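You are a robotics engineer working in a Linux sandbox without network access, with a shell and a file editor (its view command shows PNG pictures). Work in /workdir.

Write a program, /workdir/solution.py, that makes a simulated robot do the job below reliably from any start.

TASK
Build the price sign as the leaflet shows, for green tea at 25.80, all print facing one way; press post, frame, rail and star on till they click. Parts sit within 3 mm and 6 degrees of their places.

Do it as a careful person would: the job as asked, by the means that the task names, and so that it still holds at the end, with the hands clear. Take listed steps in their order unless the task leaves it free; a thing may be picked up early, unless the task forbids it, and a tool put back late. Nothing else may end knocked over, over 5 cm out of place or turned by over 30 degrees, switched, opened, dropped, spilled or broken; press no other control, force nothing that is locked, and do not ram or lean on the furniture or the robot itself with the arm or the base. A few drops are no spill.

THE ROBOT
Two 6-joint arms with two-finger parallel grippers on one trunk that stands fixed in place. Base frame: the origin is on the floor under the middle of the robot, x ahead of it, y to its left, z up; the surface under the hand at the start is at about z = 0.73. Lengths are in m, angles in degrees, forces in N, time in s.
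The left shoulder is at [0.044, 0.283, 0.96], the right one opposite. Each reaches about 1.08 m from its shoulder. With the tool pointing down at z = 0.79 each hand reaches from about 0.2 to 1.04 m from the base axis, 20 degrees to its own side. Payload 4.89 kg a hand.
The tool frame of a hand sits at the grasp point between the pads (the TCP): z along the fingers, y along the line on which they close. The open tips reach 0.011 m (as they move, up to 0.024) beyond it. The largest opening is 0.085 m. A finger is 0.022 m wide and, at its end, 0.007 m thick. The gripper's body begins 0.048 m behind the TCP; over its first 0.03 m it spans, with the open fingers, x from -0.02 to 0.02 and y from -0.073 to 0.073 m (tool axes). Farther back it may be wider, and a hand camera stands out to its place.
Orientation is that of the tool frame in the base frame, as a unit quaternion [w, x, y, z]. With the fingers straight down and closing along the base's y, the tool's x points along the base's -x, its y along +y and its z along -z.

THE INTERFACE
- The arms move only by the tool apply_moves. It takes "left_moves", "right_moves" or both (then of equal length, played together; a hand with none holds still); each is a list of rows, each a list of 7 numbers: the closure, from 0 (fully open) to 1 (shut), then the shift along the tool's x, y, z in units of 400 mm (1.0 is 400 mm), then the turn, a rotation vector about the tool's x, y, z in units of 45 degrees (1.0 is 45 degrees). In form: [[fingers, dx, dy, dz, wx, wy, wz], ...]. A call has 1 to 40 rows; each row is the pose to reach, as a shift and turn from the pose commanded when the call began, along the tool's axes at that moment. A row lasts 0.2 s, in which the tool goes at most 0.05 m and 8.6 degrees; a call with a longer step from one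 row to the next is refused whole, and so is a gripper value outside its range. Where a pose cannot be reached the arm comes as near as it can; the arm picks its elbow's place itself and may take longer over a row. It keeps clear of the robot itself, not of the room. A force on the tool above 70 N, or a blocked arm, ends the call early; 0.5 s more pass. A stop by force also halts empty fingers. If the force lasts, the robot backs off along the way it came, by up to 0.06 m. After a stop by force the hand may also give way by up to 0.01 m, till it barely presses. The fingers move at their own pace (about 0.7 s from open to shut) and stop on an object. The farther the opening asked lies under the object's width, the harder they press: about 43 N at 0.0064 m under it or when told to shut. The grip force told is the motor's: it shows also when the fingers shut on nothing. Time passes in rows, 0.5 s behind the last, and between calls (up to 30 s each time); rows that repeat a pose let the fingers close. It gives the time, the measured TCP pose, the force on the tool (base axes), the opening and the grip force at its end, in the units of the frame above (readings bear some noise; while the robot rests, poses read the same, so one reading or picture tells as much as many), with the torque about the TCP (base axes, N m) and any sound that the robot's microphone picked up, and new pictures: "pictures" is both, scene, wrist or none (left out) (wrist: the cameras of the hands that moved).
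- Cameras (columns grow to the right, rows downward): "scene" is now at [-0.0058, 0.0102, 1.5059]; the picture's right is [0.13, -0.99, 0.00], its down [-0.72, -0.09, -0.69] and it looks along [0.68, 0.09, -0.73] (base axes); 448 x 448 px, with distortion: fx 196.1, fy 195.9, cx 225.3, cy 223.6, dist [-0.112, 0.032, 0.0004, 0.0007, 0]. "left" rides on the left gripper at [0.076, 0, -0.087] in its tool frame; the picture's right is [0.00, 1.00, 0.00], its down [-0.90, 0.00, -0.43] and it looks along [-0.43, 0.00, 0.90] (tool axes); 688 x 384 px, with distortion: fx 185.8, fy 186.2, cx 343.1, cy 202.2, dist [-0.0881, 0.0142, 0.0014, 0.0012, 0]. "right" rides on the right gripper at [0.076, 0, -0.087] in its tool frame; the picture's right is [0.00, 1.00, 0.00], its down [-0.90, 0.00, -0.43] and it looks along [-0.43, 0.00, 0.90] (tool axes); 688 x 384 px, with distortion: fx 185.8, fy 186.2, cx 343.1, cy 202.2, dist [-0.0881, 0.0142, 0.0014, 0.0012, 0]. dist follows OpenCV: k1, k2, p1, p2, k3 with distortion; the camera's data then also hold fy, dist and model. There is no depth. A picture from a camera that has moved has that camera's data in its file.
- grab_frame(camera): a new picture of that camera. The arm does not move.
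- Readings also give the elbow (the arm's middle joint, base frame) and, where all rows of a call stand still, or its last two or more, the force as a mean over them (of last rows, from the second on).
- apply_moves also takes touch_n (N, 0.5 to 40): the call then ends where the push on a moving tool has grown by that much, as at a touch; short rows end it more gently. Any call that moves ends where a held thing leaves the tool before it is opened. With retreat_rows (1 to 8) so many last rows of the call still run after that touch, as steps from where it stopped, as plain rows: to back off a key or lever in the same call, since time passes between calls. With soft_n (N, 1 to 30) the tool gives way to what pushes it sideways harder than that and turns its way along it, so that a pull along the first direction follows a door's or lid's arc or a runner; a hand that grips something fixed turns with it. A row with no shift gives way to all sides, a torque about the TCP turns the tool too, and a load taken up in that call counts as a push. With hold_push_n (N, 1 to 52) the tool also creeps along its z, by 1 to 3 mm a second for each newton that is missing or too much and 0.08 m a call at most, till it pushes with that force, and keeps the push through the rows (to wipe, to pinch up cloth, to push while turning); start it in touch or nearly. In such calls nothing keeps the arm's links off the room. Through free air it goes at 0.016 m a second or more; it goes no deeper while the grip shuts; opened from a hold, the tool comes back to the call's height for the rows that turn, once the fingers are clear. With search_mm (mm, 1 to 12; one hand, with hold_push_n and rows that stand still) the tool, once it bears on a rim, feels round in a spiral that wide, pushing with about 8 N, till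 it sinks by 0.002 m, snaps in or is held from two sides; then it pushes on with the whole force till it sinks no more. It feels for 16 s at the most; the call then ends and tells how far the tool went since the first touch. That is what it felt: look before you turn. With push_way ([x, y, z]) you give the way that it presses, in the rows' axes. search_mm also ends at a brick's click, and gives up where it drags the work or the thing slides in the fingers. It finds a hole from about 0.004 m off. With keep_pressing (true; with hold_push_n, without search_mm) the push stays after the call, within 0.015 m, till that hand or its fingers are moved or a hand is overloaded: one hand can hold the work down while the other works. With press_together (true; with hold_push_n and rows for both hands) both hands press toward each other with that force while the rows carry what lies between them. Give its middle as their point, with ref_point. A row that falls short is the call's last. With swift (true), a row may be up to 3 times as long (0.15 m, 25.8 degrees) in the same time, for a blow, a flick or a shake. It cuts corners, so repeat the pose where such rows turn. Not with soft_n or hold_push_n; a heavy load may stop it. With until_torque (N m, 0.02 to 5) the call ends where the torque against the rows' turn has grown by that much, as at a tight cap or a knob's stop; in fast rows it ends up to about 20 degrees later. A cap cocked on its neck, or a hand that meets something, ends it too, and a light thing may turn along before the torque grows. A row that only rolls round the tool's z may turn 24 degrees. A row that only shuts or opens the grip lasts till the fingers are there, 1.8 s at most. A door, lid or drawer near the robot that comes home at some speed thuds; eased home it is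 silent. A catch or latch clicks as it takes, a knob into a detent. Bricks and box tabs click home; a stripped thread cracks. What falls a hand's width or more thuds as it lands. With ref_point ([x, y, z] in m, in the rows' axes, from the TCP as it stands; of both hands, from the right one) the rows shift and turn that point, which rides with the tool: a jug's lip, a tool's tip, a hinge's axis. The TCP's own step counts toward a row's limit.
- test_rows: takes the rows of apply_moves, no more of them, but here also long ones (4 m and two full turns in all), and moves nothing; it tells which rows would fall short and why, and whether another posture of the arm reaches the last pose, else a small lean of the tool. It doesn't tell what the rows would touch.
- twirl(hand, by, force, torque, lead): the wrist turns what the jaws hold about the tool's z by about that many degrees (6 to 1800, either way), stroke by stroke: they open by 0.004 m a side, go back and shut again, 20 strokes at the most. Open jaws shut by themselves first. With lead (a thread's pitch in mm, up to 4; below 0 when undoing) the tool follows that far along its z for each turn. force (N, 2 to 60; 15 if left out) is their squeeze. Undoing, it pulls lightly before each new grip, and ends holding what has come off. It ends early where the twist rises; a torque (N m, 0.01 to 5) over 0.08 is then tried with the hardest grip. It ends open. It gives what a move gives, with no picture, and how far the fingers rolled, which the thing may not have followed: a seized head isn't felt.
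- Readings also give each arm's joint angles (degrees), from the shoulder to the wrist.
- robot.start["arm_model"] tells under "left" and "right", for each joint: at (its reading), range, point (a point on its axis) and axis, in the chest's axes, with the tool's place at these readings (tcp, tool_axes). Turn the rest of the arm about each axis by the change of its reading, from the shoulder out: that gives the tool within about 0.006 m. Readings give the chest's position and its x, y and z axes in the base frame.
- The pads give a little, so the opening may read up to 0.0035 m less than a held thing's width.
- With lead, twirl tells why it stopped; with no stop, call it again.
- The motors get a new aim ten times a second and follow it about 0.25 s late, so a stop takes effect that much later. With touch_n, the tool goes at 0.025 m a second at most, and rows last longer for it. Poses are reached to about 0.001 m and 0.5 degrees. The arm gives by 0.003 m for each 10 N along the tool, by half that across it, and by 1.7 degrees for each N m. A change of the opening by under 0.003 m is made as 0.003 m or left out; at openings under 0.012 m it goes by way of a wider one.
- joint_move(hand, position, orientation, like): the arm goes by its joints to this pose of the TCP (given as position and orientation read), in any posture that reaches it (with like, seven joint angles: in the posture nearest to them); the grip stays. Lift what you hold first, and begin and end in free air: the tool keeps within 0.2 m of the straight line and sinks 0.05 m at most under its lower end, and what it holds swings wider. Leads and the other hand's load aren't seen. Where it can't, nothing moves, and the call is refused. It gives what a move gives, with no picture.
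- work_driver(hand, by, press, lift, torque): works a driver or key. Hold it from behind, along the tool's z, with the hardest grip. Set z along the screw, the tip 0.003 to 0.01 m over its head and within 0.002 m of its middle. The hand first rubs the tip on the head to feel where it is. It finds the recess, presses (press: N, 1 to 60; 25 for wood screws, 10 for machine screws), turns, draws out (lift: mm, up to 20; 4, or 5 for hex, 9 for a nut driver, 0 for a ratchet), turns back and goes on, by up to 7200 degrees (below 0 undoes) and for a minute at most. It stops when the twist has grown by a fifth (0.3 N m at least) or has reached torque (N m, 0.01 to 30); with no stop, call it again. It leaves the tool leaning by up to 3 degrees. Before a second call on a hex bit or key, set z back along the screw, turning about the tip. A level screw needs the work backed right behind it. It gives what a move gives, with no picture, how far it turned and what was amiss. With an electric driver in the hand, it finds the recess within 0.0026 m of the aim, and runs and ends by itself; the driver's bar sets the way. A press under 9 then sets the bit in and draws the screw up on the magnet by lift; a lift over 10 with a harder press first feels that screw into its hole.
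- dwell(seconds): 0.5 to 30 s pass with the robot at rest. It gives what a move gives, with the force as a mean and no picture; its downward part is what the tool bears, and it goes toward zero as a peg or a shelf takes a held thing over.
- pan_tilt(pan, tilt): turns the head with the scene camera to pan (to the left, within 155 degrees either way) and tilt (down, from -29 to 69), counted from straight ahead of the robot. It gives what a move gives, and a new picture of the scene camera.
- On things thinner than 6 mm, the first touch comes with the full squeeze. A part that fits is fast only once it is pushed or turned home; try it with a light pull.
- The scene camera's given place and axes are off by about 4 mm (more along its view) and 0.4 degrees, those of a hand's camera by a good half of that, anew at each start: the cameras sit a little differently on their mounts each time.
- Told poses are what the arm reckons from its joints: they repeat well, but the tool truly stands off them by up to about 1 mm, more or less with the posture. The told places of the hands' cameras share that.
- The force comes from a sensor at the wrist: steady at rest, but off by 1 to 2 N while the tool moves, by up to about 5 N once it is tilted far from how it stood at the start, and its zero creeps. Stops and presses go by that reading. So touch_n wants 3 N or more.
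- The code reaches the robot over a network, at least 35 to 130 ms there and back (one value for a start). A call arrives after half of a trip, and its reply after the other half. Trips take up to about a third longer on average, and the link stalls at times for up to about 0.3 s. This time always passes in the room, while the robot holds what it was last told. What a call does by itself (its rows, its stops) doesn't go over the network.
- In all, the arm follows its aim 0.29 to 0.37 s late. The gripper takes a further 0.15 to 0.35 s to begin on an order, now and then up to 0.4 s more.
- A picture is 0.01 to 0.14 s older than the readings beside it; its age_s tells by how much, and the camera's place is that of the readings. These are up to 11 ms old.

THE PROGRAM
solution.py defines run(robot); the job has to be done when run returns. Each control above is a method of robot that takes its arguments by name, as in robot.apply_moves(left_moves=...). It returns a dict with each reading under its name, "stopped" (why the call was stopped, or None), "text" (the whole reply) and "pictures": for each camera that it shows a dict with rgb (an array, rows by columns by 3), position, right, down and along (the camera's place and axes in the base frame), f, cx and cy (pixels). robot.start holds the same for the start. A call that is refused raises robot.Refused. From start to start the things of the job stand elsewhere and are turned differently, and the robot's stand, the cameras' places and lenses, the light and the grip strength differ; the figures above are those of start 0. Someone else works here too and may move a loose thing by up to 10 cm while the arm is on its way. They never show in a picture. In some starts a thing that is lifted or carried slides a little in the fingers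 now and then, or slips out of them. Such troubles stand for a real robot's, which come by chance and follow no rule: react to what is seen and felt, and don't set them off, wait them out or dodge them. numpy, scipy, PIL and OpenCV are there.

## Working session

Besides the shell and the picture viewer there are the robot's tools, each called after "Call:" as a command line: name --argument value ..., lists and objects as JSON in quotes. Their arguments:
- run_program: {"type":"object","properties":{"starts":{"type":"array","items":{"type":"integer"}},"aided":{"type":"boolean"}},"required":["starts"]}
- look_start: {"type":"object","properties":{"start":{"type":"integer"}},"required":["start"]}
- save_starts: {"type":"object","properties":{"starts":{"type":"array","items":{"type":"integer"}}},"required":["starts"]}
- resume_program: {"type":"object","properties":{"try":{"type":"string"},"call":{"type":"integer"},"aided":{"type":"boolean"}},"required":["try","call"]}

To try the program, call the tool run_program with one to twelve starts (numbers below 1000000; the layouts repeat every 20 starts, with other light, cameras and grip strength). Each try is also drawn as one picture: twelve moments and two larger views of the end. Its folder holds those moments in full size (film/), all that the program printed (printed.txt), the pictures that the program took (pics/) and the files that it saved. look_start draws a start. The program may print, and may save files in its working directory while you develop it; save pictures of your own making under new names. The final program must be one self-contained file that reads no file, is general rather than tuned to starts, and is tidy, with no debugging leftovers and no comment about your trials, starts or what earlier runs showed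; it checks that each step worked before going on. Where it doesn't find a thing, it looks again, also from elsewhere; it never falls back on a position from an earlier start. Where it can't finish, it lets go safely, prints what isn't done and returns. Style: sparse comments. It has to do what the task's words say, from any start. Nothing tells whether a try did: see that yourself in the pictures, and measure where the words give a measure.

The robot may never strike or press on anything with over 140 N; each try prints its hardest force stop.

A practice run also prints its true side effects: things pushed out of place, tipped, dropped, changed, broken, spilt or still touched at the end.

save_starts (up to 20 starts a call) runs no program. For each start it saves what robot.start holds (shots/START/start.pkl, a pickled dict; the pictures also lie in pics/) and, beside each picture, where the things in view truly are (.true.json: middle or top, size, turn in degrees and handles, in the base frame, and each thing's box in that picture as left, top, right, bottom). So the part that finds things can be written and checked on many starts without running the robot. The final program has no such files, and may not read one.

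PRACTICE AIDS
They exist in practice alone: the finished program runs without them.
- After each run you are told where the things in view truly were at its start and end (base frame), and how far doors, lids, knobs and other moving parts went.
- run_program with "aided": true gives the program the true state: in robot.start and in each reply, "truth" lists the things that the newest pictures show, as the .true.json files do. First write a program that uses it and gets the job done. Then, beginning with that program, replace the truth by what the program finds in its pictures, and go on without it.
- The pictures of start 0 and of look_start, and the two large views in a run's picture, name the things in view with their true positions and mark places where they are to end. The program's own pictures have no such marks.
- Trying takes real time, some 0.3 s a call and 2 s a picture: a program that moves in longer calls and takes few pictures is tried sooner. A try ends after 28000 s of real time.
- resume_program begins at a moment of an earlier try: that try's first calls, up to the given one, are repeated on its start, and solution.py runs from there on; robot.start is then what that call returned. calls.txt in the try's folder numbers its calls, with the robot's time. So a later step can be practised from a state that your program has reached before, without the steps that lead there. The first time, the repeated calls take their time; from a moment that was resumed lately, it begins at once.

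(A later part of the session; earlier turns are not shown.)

```bash
cd /workdir && ls && wc -l src/*.py && cat src/a_geom.py src/b_parts.py
```

```text
build.sh
cl17.npy
dev.py
fr.pkl
geo.py
lib0.py
mont.py
pics
pv.py
runs
shots
solution.py
src
st.pkl
start0
t1.py
t2.py
t3.py
t4.py
t5.py
t6.py
tab.py
v
view.py
  167 src/a_geom.py
   94 src/b_parts.py
  255 src/c_vision.py
   87 src/d_arm.py
  251 src/e_rig.py
   27 src/z_main.py
  881 total
"""Builds the price sign: post, frame, six tiles, green tea card, rail and star on the foot."""
import cv2
import numpy as np
from scipy.spatial.transform import Rotation

MM = 0.001
HANDS = ("left", "right")
OTHER = {"left": "right", "right": "left"}
SIDE = {"left": 1.0, "right": -1.0}
TABLE = 0.73


# ---------------------------------------------------------------- poses

def pose(p=(0, 0, 0), R=None):
    T = np.eye(4)
    T[:3, 3] = p
    if R is not None:
        T[:3, :3] = R
    return T


def shift(x=0.0, y=0.0, z=0.0):
    return pose((x, y, z))


def turn(axis, degrees):
    return pose(R=Rotation.from_euler(axis, degrees, degrees=True).as_matrix())


def twist(v):
    return pose(v[:3], cv2.Rodrigues(np.array(v[3:6], float))[0])


def untwist(T):
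    return np.r_[T[:3, 3], Rotation.from_matrix(T[:3, :3]).as_rotvec()]


def inv(T):
    return pose(-T[:3, :3].T @ T[:3, 3], T[:3, :3].T)


def apply(T, points):
    return np.asarray(points) @ T[:3, :3].T + T[:3, 3]


def heading(T):
    return np.degrees(np.arctan2(T[1, 0], T[0, 0]))


def lean(T):
    return np.degrees(np.arccos(np.clip(T[2, 2], -1, 1)))


def apart(A, B):
    v = untwist(inv(A) @ B)
    return np.linalg.norm(v[:3]), np.degrees(np.linalg.norm(v[3:]))


def unit(v):
    return v / (np.linalg.norm(v, axis=-1, keepdims=True) + 1e-12)


def wrap(degrees):
    return (degrees + 180) % 360 - 180


DOWN = turn("y", 180)


# ---------------------------------------------------------------- shapes

class Boxes:
    """A set of oriented boxes."""

    def __init__(self, centres=(), halves=(), axes=None):
        self.c = np.array(centres, float).reshape(-1, 3)
        self.h = np.array(halves, float).reshape(-1, 3)
        self.R = np.tile(np.eye(3), (len(self.c), 1, 1)) if axes is None else np.array(axes).reshape(-1, 3, 3)

    @staticmethod
    def spans(rows):
        a = np.sort(np.array([r[:6] for r in rows], float).reshape(-1, 3, 2), axis=2) * MM
        return Boxes(a.mean(2), (a[:, :, 1] - a[:, :, 0]) / 2)

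    @staticmethod
    def join(sets):
        sets = [Boxes()] + list(sets)
        return Boxes(*(np.concatenate([getattr(s, k) for s in sets]) for k in "chR"))

    def at(self, T):
        return Boxes(apply(T, self.c), self.h, T[:3, :3] @ self.R)

    def pick(self, keep):
        return Boxes(self.c[keep], self.h[keep], self.R[keep])

    def grown(self, by):
        return Boxes(self.c, self.h + by, self.R)

    def distance(self, points):
        """Signed distance of each point to the nearest box."""
        if not len(self.c):
            return np.full(len(points), 9.0)
        q = np.abs((points[None] - self.c[:, None]) @ self.R) - self.h[:, None]
        return (np.linalg.norm(np.maximum(q, 0), axis=2) + np.minimum(q.max(2), 0)).min(0)

    def hits(self, eye, points):
        """Where each ray from the eye first meets a box, as a share of the way to its point."""
        if not len(self.c):
            return np.full(len(points), np.inf)
        o = (eye - self.c)[:, None] @ self.R
        d = (points - eye)[None] @ self.R
        d = 1 / np.where(np.abs(d) < 1e-12, 1e-12, d)
        a, b = (-self.h[:, None] - o) * d, (self.h[:, None] - o) * d
        near, far = np.minimum(a, b).max(2), np.maximum(a, b).min(2)
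        return np.where((near <= far) & (near > 0), near, np.inf).min(0)

    def near(self, point, radius):
        return self.pick(np.linalg.norm(self.c - point, axis=1) < radius + np.linalg.norm(self.h, axis=1))

    def skin(self, step):
        """Points on the boxes' faces, about a step apart."""
        out = []
        for c, h, R in zip(self.c, self.h, self.R):
            g = np.stack(np.meshgrid(*(np.linspace(-1, 1, int(np.ceil(2 * k / step)) + 1) for k in h)), -1)
            g = g.reshape(-1, 3)
            out.append(c + (g[np.abs(g).max(1) > 0.999] * h) @ R.T)
        return np.concatenate(out)


class Shape:
    """A part as coloured boxes (mm), with points along the edges that a camera can see."""

    def __init__(self, rows, outlines=(), step=4.0):
        self.boxes = Boxes.spans(rows)
        self.colours = np.array([r[6] for r in rows])
        found = []
        for c, h, colour in zip(self.boxes.c, self.boxes.h, self.colours):
            if colour == "unseen":
                continue
            same = self.boxes.pick(self.colours == colour)
            for k in range(3):
                t, u, v = np.roll(np.eye(3), -k, axis=0)
                for n1, n2 in ((u, v), (u, -v), (-u, v), (-u, -v)):
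                    p = self._along(c + h * (n1 + n2 - t), c + h * (n1 + n2 + t), step)
                    free = np.all([same.distance(p + 1e-4 * n) > 0 for n in (n1 - n2, n2 - n1, n1 + n2)], axis=0)
                    found += [(q, t, n1, n2, colour) for q in p[free]]
        for corners, normal, colour, flat in outlines:
            corners, normal = np.array(corners) * MM, np.array(normal, float)
            following = np.roll(corners, -1, axis=0)
            sense = np.sign(np.cross(corners, following).sum(0) @ normal)
            for a, b in zip(corners, following):
                t = unit(b - a)
                side = sense * np.cross(t, normal)
                other = unit(normal + 0.2 * side) if flat else side
                found += [(q, t, normal, other, colour) for q in self._along(a, b, step / 2)]
        self.p, self.t, self.n1, self.n2, self.tint = (np.array(x) for x in zip(*found))

    @staticmethod
    def _along(a, b, step):
        length = np.linalg.norm(b - a) / MM
        n = int(np.clip(round(length / step), 2, 32)) if length > 3.5 else 0
        return a + (b - a) * ((np.arange(n) + 0.5) / max(n, 1))[:, None]


def mirrored(rows):
    return rows + [(-r[0], -r[1], *r[2:]) for r in rows]


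# ---------------------------------------------------------------- the things (mm; x along, -y to the front, z up)

PRICE = ("2", "5", ".", "8", "0", "yuan")
TILE_WIDTH = {".": 14.0, "yuan": 35.0}
TILE_GAP = 5.2
RACK_SLOTS = [(-108, -28, 8, None), (-54, -28, 8, None), (0, -28, 8, "."), (54, -28, 8, None), (108, -28, 8, None),
              (-87, 28, 30, None), (-29, 28, 30, "yuan"), (29, 28, 30, None), (87, 28, 30, None)]


def mm(x=0.0, y=0.0, z=0.0):
    return shift(x * MM, y * MM, z * MM)


def tile_row(mark, x=0.0, y=0.0, z=0.0):
    half = TILE_WIDTH.get(mark, 38.0) / 2
    return x - half, x + half, y - 3, y + 3, z, z + 60, "white" if mark == "yuan" else "yellow"


def pocket(x, y, z, half_x, half_y, height):
    a, b = half_x - 3, half_y - 3
    return [(x + x0, x + x1, y + y0, y + y1, z, z + height, "unseen") for x0, x1, y0, y1 in (
        (-half_x, half_x, -half_y, -b), (-half_x, half_x, b, half_y), (-half_x, -a, -b, b), (a, half_x, -b, b))]


def star_outline(y):
    angle = np.radians(np.arange(-60, 241, 15))
    size = np.where(np.arange(len(angle)) % 2, 0.8, 1.0)
    return np.c_[39.0 * size * np.cos(angle), np.full(len(angle), y), 40.5 + 25.3 * size * np.sin(angle)]


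class Thing:
    """Something on the table: its shape, the colours to search it by and the heights it may stand at."""

    def __init__(self, shape, colours, heights=(0,), headings=(-180, 180), solid=None):
        self.shape, self.colours, self.headings = shape, colours, headings
        self.solid = Boxes.spans(solid) if solid else shape.boxes
        self.stances = [mm(z=h) for h in heights]
        self.skin = self.solid.skin(0.008)


def make_things():
    facing = (-135, -45)
    arrow = ([(-10, -36, 8.6), (10, -36, 8.6), (0, -53, 8.6)], (0, 0, 1), "white", True)
    frame = mirrored([(113.5, 127.8, 6.4, 21.6, 22, 87, "red"), (121.3, 127.8, 6.4, 21.6, 87, 146, "red"),
                      (113.5, 121.3, 6.4, 11.3, 87, 146, "red"), (113.5, 121.3, 16.7, 21.6, 87, 146, "red"),
                      (114.3, 117.3, -19.7, -12.3, 22, 42.3, "red")])
    frame += [(-127.8, 127.8, -22.8, 22.1, 14, 22.2, "red"), (-113.5, 113.5, 6.4, 21.6, 80.6, 87, "red"),
              (-117.3, 117.3, -22.7, -19.7, 22, 42.3, "red"), (-117.3, 117.3, -12.3, -9.3, 22, 42.3, "red"),
              (-14, 14, -14, 14, -0.5, 14, "red")]
    star = [(-11.7, 11.7, -6.3, 6.3, 0, 15, "orange"), (-29, 29, -2.9, 2.9, 29, 52, "unseen"),
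            (-17, 17, -2.9, 2.9, 15, 60, "unseen")]
    rack = [(-140, 140, -45, 45, 0, 8, "wood"), (-140, 140, 10, 45, 8, 30, "wood")]
    for x, y, z, mark in RACK_SLOTS:
        rack += pocket(x, y, z, TILE_WIDTH.get(mark, 38.0) / 2 + 5, 8, 14)
    card = (-120, 120, -2, 2, 0, 56)
    sheet = [(-210, 210, 0, 1, 0, 297, "white")]
    things = {
        "foot": Thing(Shape([(-90, 90, -60, 60, 0, 7.6, "black"), (-15.4, 15.4, -15.4, 15.4, 7.6, 32.5, "unseen")],
                            [arrow]), {"black": 1.0}),
        "post": Thing(Shape([(-10, 10, -10, 10, 0, 61, "metal"), (-10, 10, -10, 10, 61, 75, "red")], step=3),
                      {"red": 0.6, "metal": 0.4}),
        "frame": Thing(Shape(frame), {"red": 1.0}, (0, 10)),
        "card": Thing(Shape([(*card, "green")]), {"green": 1.0}, (8,), facing),
        "rail": Thing(Shape([(-131.4, 131.4, -11.5, 11.5, 0, 15.7, "red"), (-8, 8, -3, 3, 15.7, 27, "red")]),
                      {"red": 1.0}, headings=(-180, 0)),
        "star": Thing(Shape(star, [(star_outline(y), (0, np.sign(y), 0), "orange", False) for y in (-3, 3)]),
                      {"orange": 1.0}, (10,), facing,
                      solid=star[:1] + [(-38, 38, -3, 3, 28, 53), (-20, 20, -3, 3, 15, 65)]),
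        "full rack": Thing(Shape(rack + [tile_row(m, x, y, z) for x, y, z, m in RACK_SLOTS]),
                           {"yellow": 0.6, "wood": 0.4}, headings=facing),
        "tile rack": Thing(Shape(rack), {"wood": 1.0}, headings=facing),
        "card rack": Thing(Shape([(-100, 100, -40, 40, 0, 8, "wood"), (-120, 120, -27, -23, 8, 64, "pink")] + mirrored(
            [(58, 82, y, y + 7, 8, 24, "unseen") for y in (-35, -22, 15, 28)])),
            {"pink": 0.7, "wood": 0.3}, headings=facing),
        "star rack": Thing(Shape([(-100, 100, -35, 35, 0, 10, "wood")] + pocket(-58, 0, 10, 15, 15, 14)
                                 + pocket(35, 0, 10, 16.5, 11, 12)), {"wood": 1.0}, headings=facing),
        "frame rest": Thing(Shape([(-110, 110, -45, 45, 0, 10, "wood")] + mirrored(
            [(70, 90, -24, 24, 10, 22, "unseen"), (70, 90, -32, -25, 10, 34, "unseen"),
             (70, 90, 25, 32, 10, 34, "unseen")])), {"wood": 1.0}, headings=facing),
        "leaflet": Thing(Shape(sheet, step=8), {"white": 1.0}, headings=facing,
                         solid=[(-210, 210, 0, 20, 0, 297)]),
    }
    things["leaflet"].stances = [mm(z=4) @ turn("x", -30)]
    things["frame"].stances += [mm(z=8) @ turn("y", a) for a in (-10, 10)]
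    things["post"].stances = [mm(z=h) @ turn("x", 90) @ mm(z=-37.5) for h in (10, 18)]
    for mark in PRICE + ("3", "6", "9"):
        row = tile_row(mark)
        things[mark] = Thing(Shape([row], step=2.5), {row[6]: 1.0}, ())
    return things


THINGS = make_things()
```

```bash
cd /workdir && cat src/c_vision.py src/d_arm.py
```

```text
# ---------------------------------------------------------------- pictures

def ramp(x, low, high):
    return np.clip((x - low) / (high - low), 0, 1)


def likeness(rgb, colour):
    """How much each pixel looks like the named colour, from 0 to 1."""
    r, g, b = (rgb[..., k] + 3.0 for k in range(3))
    if colour == "red":
        return ramp(g / r, 0.68, 0.5) * ramp((g - b) / r, 0.22, 0.14)
    if colour == "orange":
        return ramp(g / r, 0.74, 0.64) * ramp((g - b) / r, 0.12, 0.2)
    if colour == "pink":
        return ramp(g / r, 0.48, 0.58) * ramp(g / r, 0.86, 0.78) * ramp((g - b) / r, 0.17, 0.11)
    if colour == "yellow":
        return ramp(g / r, 0.66, 0.76) * ramp(g / r, 1.3, 1.15) * ramp(b / g, 0.66, 0.56)
    if colour == "wood":
        return ramp(g / r, 0.68, 0.75) * ramp(g / r, 1.0, 0.93) * ramp(b / g, 0.5, 0.6) * ramp(b / g, 0.88, 0.81)
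    if colour == "green":
        return ramp(g / r, 1.36, 1.55)
    if colour == "table":
        return ramp(g / r, 1.06, 1.13) * ramp(g / r, 1.65, 1.5) * ramp(g / b, 1.05, 1.13)
    grey = ramp(g / r, 0.8, 0.88) * ramp(g / r, 1.17, 1.09) * ramp(b / g, 0.78, 0.86)
    if colour == "black":
        return grey * ramp(g, 180, 135)
    if colour == "white":
        return grey * ramp(g, 70, 120)
    return grey


def table_tint(rgb):
    """Gains that give the table top its usual colour and brightness, if enough of it shows."""
    small = cv2.resize(rgb.astype(np.float32), None, fx=0.125, fy=0.125, interpolation=cv2.INTER_AREA)
    top = small[likeness(small, "table") > 0.5]
    if len(top) < 0.06 * small[..., 0].size:
        return None
    return np.array([76.0, 95.0, 75.0]) / np.median(top, axis=0)


class View:
    """A picture with its camera's pose, and the boxes of the hands that hide parts of it."""

    def __init__(self, picture, T, hand=None, tool=None, hidden=None, gains=1.0):
        self.rgb = cv2.GaussianBlur((picture["rgb"] * gains).astype(np.float32), (0, 0), 0.6)
        self.f = np.array([picture["f"], picture["fy"]])
        self.centre = np.array([picture["cx"], picture["cy"]])
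        self.dist = np.array(picture["dist"], float)
        self.T, self.hand, self.tool, self.hidden = T, hand, tool, hidden or Boxes()
        self.size = np.array(self.rgb.shape[1::-1])

    def pixels(self, points):
        """Pixels of points given in the camera's frame."""
        z = np.maximum(points[..., 2], 0.005)
        x, y = points[..., 0] / z, points[..., 1] / z
        k1, k2, p1, p2, k3 = self.dist.tolist()
        rr = np.minimum(x * x + y * y, 100)
        d = 1 + rr * (k1 + rr * (k2 + rr * k3))
        return np.stack([x * d + 2 * p1 * x * y + p2 * (rr + 2 * x * x),
                         y * d + p1 * (rr + 2 * y * y) + 2 * p2 * x * y], -1) * self.f + self.centre

    def project(self, points):
        return self.pixels(apply(inv(self.T), points))

    def within(self, uv, margin=2):
        return np.all((uv > margin) & (uv < self.size - 1 - margin), axis=-1)

    def open_to(self, boxes):
        """1 where neither the hands nor these boxes cover the picture."""
        mask = np.ones(self.rgb.shape[:2], np.uint8)
        boxes = Boxes.join([self.hidden, boxes]).at(inv(self.T))
        for k in range(len(boxes.c)):
            box = boxes.pick([k])
            if box.distance(np.zeros((1, 3)))[0] < 0.005:
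                continue
            points = box.skin(max(0.03, box.h.max() / 3))
            points = points[points[:, 2] > 0.3 * np.linalg.norm(points[:, :2], axis=1)]
            if len(points) > 2:
                cv2.fillConvexPoly(mask, cv2.convexHull(self.pixels(points).round().astype(np.int32)), 0)
        return mask.astype(np.float32)


def sample(image, uv):
    flat = np.clip(uv.reshape(-1, 2), -10, 5000).astype(np.float32)
    n = len(flat)
    flat = np.concatenate([flat, np.zeros((-n % 256 or 256, 2), np.float32)]).reshape(-1, 256, 2)
    out = cv2.remap(image, flat, None, cv2.INTER_LINEAR, borderMode=cv2.BORDER_REPLICATE)
    return out.reshape(-1, *image.shape[2:])[:n].reshape(*uv.shape[:-1], *image.shape[2:])


class Edges:
    """A shape's edge points that one view shows, each with the picture's edges found across it."""

    def __init__(self, view, shape, C, others, reach):
        eye = inv(C)[:3, 3]
        towards = unit(eye - shape.p)
        f1, f2 = (shape.n1 * towards).sum(1), (shape.n2 * towards).sum(1)
        uv = view.pixels(apply(C, shape.p))
        i = np.flatnonzero((np.maximum(f1, f2) > 0.02) & view.within(uv, 4))
        proud = shape.p[i] + 0.0003 * (shape.n1[i] + shape.n2[i])
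        blockers = Boxes.join([shape.boxes, Boxes.join([others, view.hidden]).at(inv(C) @ inv(view.T))])
        seen = blockers.hits(eye, proud) > 1
        i, proud = i[seen], proud[seen]
        along = view.pixels(apply(C, shape.p[i] + 0.001 * shape.t[i])) - uv[i]
        scale = np.linalg.norm(along, axis=1)
        along = unit(along)
        n = along[:, ::-1] * [1, -1]
        n *= np.where(((view.pixels(apply(C, proud)) - uv[i]) * n).sum(1) < 0, -1, 1)[:, None]
        self.index, self.p, self.uv, self.n, self.view = i, shape.p[i], uv[i], n, view
        depth = np.linalg.norm(eye - self.p, axis=1)
        beyond = self.p + unit(np.cross(shape.t[i], towards[i])) * (depth * 2 / view.f[0])[:, None] * np.sign(
            (np.cross(shape.t[i], towards[i]) * (shape.n1[i] + shape.n2[i])).sum(1))[:, None]
        self.outline = (np.minimum(f1, f2)[i] < 0.02) & np.isinf(shape.boxes.hits(eye, beyond))
        self.weight = np.where(self.outline, 1.0, 0.5) * np.clip(scale / 0.35, 0.1, 1)
        self._search(shape.tint[i], along, reach)

    def _search(self, tint, along, reach):
        steps = np.arange(-reach - 2.5, reach + 2.6, 0.5)
        line = self.uv[:, None] + steps[None, :, None] * self.n[:, None]
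        rgb = sum(sample(self.view.rgb, line + k * along[:, None]) for k in (-1, 0, 1)) / 3
        like = np.zeros(line.shape[:2])
        for colour in set(tint):
            like[tint == colour] = likeness(rgb[tint == colour], colour)
        slope = np.linalg.norm(rgb[:, 5:-3] - rgb[:, 3:-5], axis=2)
        inner, outer = like[:, 1:-9], like[:, 9:-1]
        a, b, c = slope[:, :-2], slope[:, 1:-1], slope[:, 2:]
        self.offset = steps[5:-5] + 0.25 * np.clip((a - c) / np.minimum(a - 2 * b + c, -1e-6), -1, 1)
        fits = np.where(self.outline[:, None], inner * (1 - 0.7 * outer), 0.5 * (inner + outer))
        self.strength = ((b >= a) & (b > c)) * ramp(b, 3, 16) * fits

    def residuals(self, C):
        return ((self.view.pixels(apply(C, self.p)) - self.uv) * self.n).sum(1)

    def match(self, now, sigma):
        """For each point the likeliest edge's offset and its weight."""
        w = self.strength * np.exp(-0.5 * ((self.offset - now[:, None]) / sigma) ** 2)
        k = w.argmax(1)
        rows = np.arange(len(k))
        return self.offset[rows, k], w[rows, k]


def adjust(items, spread, others=None, reach=8.0):
    """Fits parameters with this prior spread. Items: (view, shape, parameters -> shape's pose in the camera)."""
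    spread = np.array(spread, float)
    x = np.zeros(len(spread))
    others = others or Boxes()
    for sigmas in (np.geomspace(reach / 1.5, 1.5, 6), (1.5, 1.2, 1.0, 0.8, 0.7, 0.7)):
        sets = [(Edges(v, s, f(x), others, np.ceil(2 * sigmas[0])), f) for v, s, f in items]
        sets = [(e, f) for e, f in sets if len(e.p)]
        if not sets:
            return x, 0.0, np.diag(spread ** 2), []
        J = np.concatenate([np.stack([(e.residuals(f(x + d)) - e.residuals(f(x))) / 1e-5
                                      for d in 1e-5 * np.eye(len(x))], 1) for e, f in sets])
        base = np.concatenate([e.weight for e, _ in sets])
        for sigma in sigmas:
            now = [e.residuals(f(x)) for e, f in sets]
            goal, w = (np.concatenate(a) for a in zip(*(e.match(r, sigma) for (e, _), r in zip(sets, now))))
            W = base * w / (1.5 * sigma) ** 2
            H = J.T @ (J * W[:, None]) + np.diag(spread ** -2.0)
            x = x + np.linalg.solve(H, J.T @ (W * (goal - np.concatenate(now))) - x / spread ** 2)
    outline = np.concatenate([e.outline for e, _ in sets]) * base
    return x, (outline * w).sum() / (outline.sum() + 3), np.linalg.inv(H), sets


def fit(shape, T, views, spread=(0.006, 0.006, 0.003, 1, 1, 5), others=None, reach=8.0):
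    """Moves a shape from about T to where the views show it. The spread is in m and degrees, in base axes."""
    pivot = pose(apply(T, shape.p.mean(0)))
    rest = inv(pivot) @ T
    items = [(v, shape, lambda x, C=inv(v.T) @ pivot: C @ twist(x) @ rest) for v in views]
    x, quality, _, _ = adjust(items, np.r_[spread[:3], np.radians(spread[3:])], others, reach)
    return pivot @ twist(x) @ rest, quality


def spaced(points, n):
    """Picks n points that lie far apart."""
    chosen = [int(np.linalg.norm(points - points.mean(0), axis=1).argmin())]
    gap = np.full(len(points), np.inf)
    for _ in range(min(n, len(points)) - 1):
        gap = np.minimum(gap, np.linalg.norm(points - points[chosen[-1]], axis=1))
        chosen.append(int(gap.argmax()))
    return points[chosen]


def probes(thing, stance):
    """Points that have each of a thing's colours, and points round it that have not: (colour, points, weight)."""
    out = []
    solid = thing.solid.at(stance)
    for colour, weight in thing.colours.items():
        own = thing.shape.boxes.pick(thing.shape.colours == colour) if len(thing.colours) > 1 else thing.solid
        own = own.at(stance)
        inside = Boxes(own.c, np.maximum(own.h - 0.004, 1e-4), own.R).skin(0.005)
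        rest = thing.shape.boxes.pick(thing.shape.colours != colour).at(stance)
        if len(thing.colours) > 1 and len(rest.c):
            inside = inside[rest.distance(inside + [0, 0, 0.012]) > 0.004]
        around = own.grown(0.014).skin(0.008)
        column = around[:, None] + np.arange(0, 0.16, 0.008)[:, None] * [0, 0, 1]
        free = (solid if len(thing.colours) == 1 else own).distance(column.reshape(-1, 3))
        around = around[(free.reshape(len(around), -1).min(1) > 0.011) & (around[:, 2] > 0)]
        out += [(colour, spaced(inside, 30), weight), (colour, spaced(around, 30), -0.7 * weight)]
    return out


class Survey:
    """Colours in the space over a patch of the table, as several views agree on them."""

    STEP = 0.004

    def __init__(self, views, area, known=None):
        self.views = views
        self.x, self.y = (np.arange(a - 0.16, b + 0.16, self.STEP) for a, b in area)
        self.masks = [v.open_to(known or Boxes()) for v in views]
        self.maps, self.levels = {}, {}

    def level(self, colour, k):
        if colour not in self.maps:
            self.maps[colour] = [np.dstack([likeness(v.rgb, colour) * m, m]).astype(np.float32)
                                 for v, m in zip(self.views, self.masks)]
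        if (colour, k) not in self.levels:
            points = np.stack(np.meshgrid(self.x, self.y, [TABLE + k * self.STEP], indexing="ij"), -1)[:, :, 0]
            total = sum(cv2.remap(m, v.project(points).astype(np.float32), None, cv2.INTER_LINEAR)
                        for v, m in zip(self.views, self.maps[colour]))
            self.levels[colour, k] = total[..., 0] / (total[..., 1] + 0.3)
        return self.levels[colour, k]

    def candidates(self, thing, stances, headings, count):
        """The likeliest poses of a thing, as (score, pose)."""
        pad = int(0.16 / self.STEP)
        nx, ny = len(self.x) - 2 * pad, len(self.y) - 2 * pad
        size = np.linalg.norm(thing.skin - thing.skin.mean(0), axis=1).max()
        found = []
        for stance in stances:
            groups = probes(thing, stance)
            for yaw in np.arange(*headings, 4.0 if size > 0.08 else 10.0):
                score = np.zeros((nx, ny), np.float32)
                for colour, points, weight in groups:
                    cells = np.round(apply(turn("z", yaw), points) / self.STEP).astype(int)
                    cells = cells[np.abs(cells[:, :2]).max(1) <= pad]
                    total = np.zeros_like(score)
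                    for i, j, k in cells:
                        total += self.level(colour, k)[pad + i:pad + i + nx, pad + j:pad + j + ny]
                    score += total * (weight / max(len(cells), 1))
                for _ in range(2):
                    i, j = np.unravel_index(score.argmax(), score.shape)
                    place = shift(self.x[pad + i], self.y[pad + j], TABLE)
                    found.append((float(score[i, j]), place @ turn("z", yaw) @ stance))
                    score[max(i - 8, 0):i + 9, max(j - 8, 0):j + 9] = -1
        best = []
        for score, T in sorted(found, key=lambda f: -f[0]):
            if all(d > 0.02 or a > 17 for d, a in (apart(T, B) for _, B in best)):
                best.append((score, T))
                if len(best) == count:
                    break
        return best


# ---------------------------------------------------------------- arms and hands

OPEN = 0.085
MOUNT = mm(76, 0, -87) @ turn("y", -25.5) @ turn("z", 90)


def tip(width):
    """How far the finger tips reach beyond the TCP."""
    return min(np.sqrt(0.0571 ** 2 - (width / 2 - 0.005) ** 2) - 0.032, 0.0243)


def hand_boxes(width, camera=True):
    w, t = width / 2 / MM, tip(width) / MM
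    finger = [(-11, 11, w, w + 7.5, t - 38, t), (-11, 11, w + 1, w + 12.5, t - 45, t - 6),
              (-14, 14, w + 1, min(w + 31, 73), t - 57, t - 42), (-19, 19, w - 1, min(w + 45, 73), -48, t - 55)]
    rows = finger + [(r[0], r[1], -r[2], -r[3], r[4], r[5]) for r in finger]
    side = 66 + w / 6
    rows += [(-20, 20, -side, side, -98, -48), (-38, 38, -40, 40, -200, -98), (-58, -34, -18, 18, -126, -83)]
    if camera:
        rows += [(62, 99, -20, 20, -120, -84), (30, 66, -6, 6, -130, -105)]
    return Boxes.spans(rows)


class Arm:
    """Closed-form kinematics, elbow up. A posture: base, shoulder, elbow, wrist pitch, wrist yaw, roll (radians)."""

    def __init__(self, model, chest, side):
        p = np.array(model["point"]) + chest
        self.side, self.base = side, p[0]
        across = unit(np.array(model["axis"][1]))
        self.upper, self.fore = (np.linalg.norm(np.cross(p[b] - p[a], across)) for a, b in ((1, 3), (3, 4)))
        self.offset = abs((p[5] - p[0]) @ across)
        self.wrist = abs((p[6] - p[5]) @ model["axis"][5])
        self.hand = abs((np.array(model["tcp"]) + chest - p[5]) @ model["axis"][6])

    def _plane(self, turned):
        c, s = np.cos(turned), np.sin(turned)
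        return np.array([c, -self.side * s, 0]), np.array([-s, -self.side * c, 0])

    def solve(self, T, bend=14.0):
        """The posture for a tool pose, or None if it is out of easy reach."""
        x, z = T[:3, 0], T[:3, 2]
        w = T[:3, 3] - self.hand * z - self.base
        radius = np.hypot(w[0], w[1])
        if radius < 0.25:
            return None
        turned = np.arctan2(-self.side * w[1], w[0]) - np.arcsin(self.offset / radius)
        ahead, inward = self._plane(turned)
        yaw = np.arccos(np.clip(z @ inward, -1, 1))
        pitch = np.arctan2(z @ ahead, -z[2])
        u, h = w @ ahead - self.wrist * np.cos(pitch), w[2] - self.wrist * np.sin(pitch)
        c = (u * u + h * h - self.upper ** 2 - self.fore ** 2) / (2 * self.upper * self.fore)
        if not np.cos(np.radians(150)) < c < np.cos(np.radians(bend)):
            return None
        elbow = np.arccos(c)
        shoulder = np.arctan2(u, h) - np.arctan2(self.fore * np.sin(elbow), self.upper + self.fore * c)
        back = -np.cos(pitch) * ahead - [0, 0, np.sin(pitch)]
        roll = self.side * np.arctan2(np.cross(x, back) @ z, x @ back)
        degrees = np.degrees([turned, yaw - np.pi / 2, shoulder + elbow + pitch, roll])
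        slack = 14.0 - bend
        if np.any(np.abs(degrees - [0, 0, 115, 0]) > np.array([100, 72, 100, 168]) + min(slack, 6)):
            return None
        return np.array([turned, shoulder, elbow, pitch, yaw, roll])

    def attitude(self, q):
        ahead, inward = self._plane(q[0])
        back = -np.cos(q[3]) * ahead - [0, 0, np.sin(q[3])]
        z = np.cos(q[4]) * inward + np.sin(q[4]) * (np.sin(q[3]) * ahead - [0, 0, np.cos(q[3])])
        x = np.cos(q[5]) * back + self.side * np.sin(q[5]) * np.cross(back, z)
        return np.c_[x, np.cross(z, x), z]

    def links(self, q):
        """Balls that cover the arm up to the hand: centres and radii."""
        ahead, inward = self._plane(q[0])
        along = lambda a: np.sin(a) * ahead + [0, 0, np.cos(a)]
        elbow = self.base + self.upper * along(q[1])
        first = elbow + self.fore * along(q[1] + q[2])
        second = first + self.offset * inward
        forward, z = along(np.pi / 2 - q[3]), self.attitude(q)[:, 2]
        third = second + self.wrist * forward
        runs = [(self.base + 0.138 * inward, elbow + 0.138 * inward, 8, 0.07), (elbow, first, 9, 0.055),
                (first - 0.01 * inward, second, 4, 0.048), (second - 0.02 * forward, third, 4, 0.048),
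                (third - 0.02 * z, third + 0.08 * z, 4, 0.048)]
        return (np.concatenate([np.linspace(a, b, n) for a, b, n, _ in runs]),
                np.concatenate([np.full(n, r) for _, _, n, r in runs]))
```

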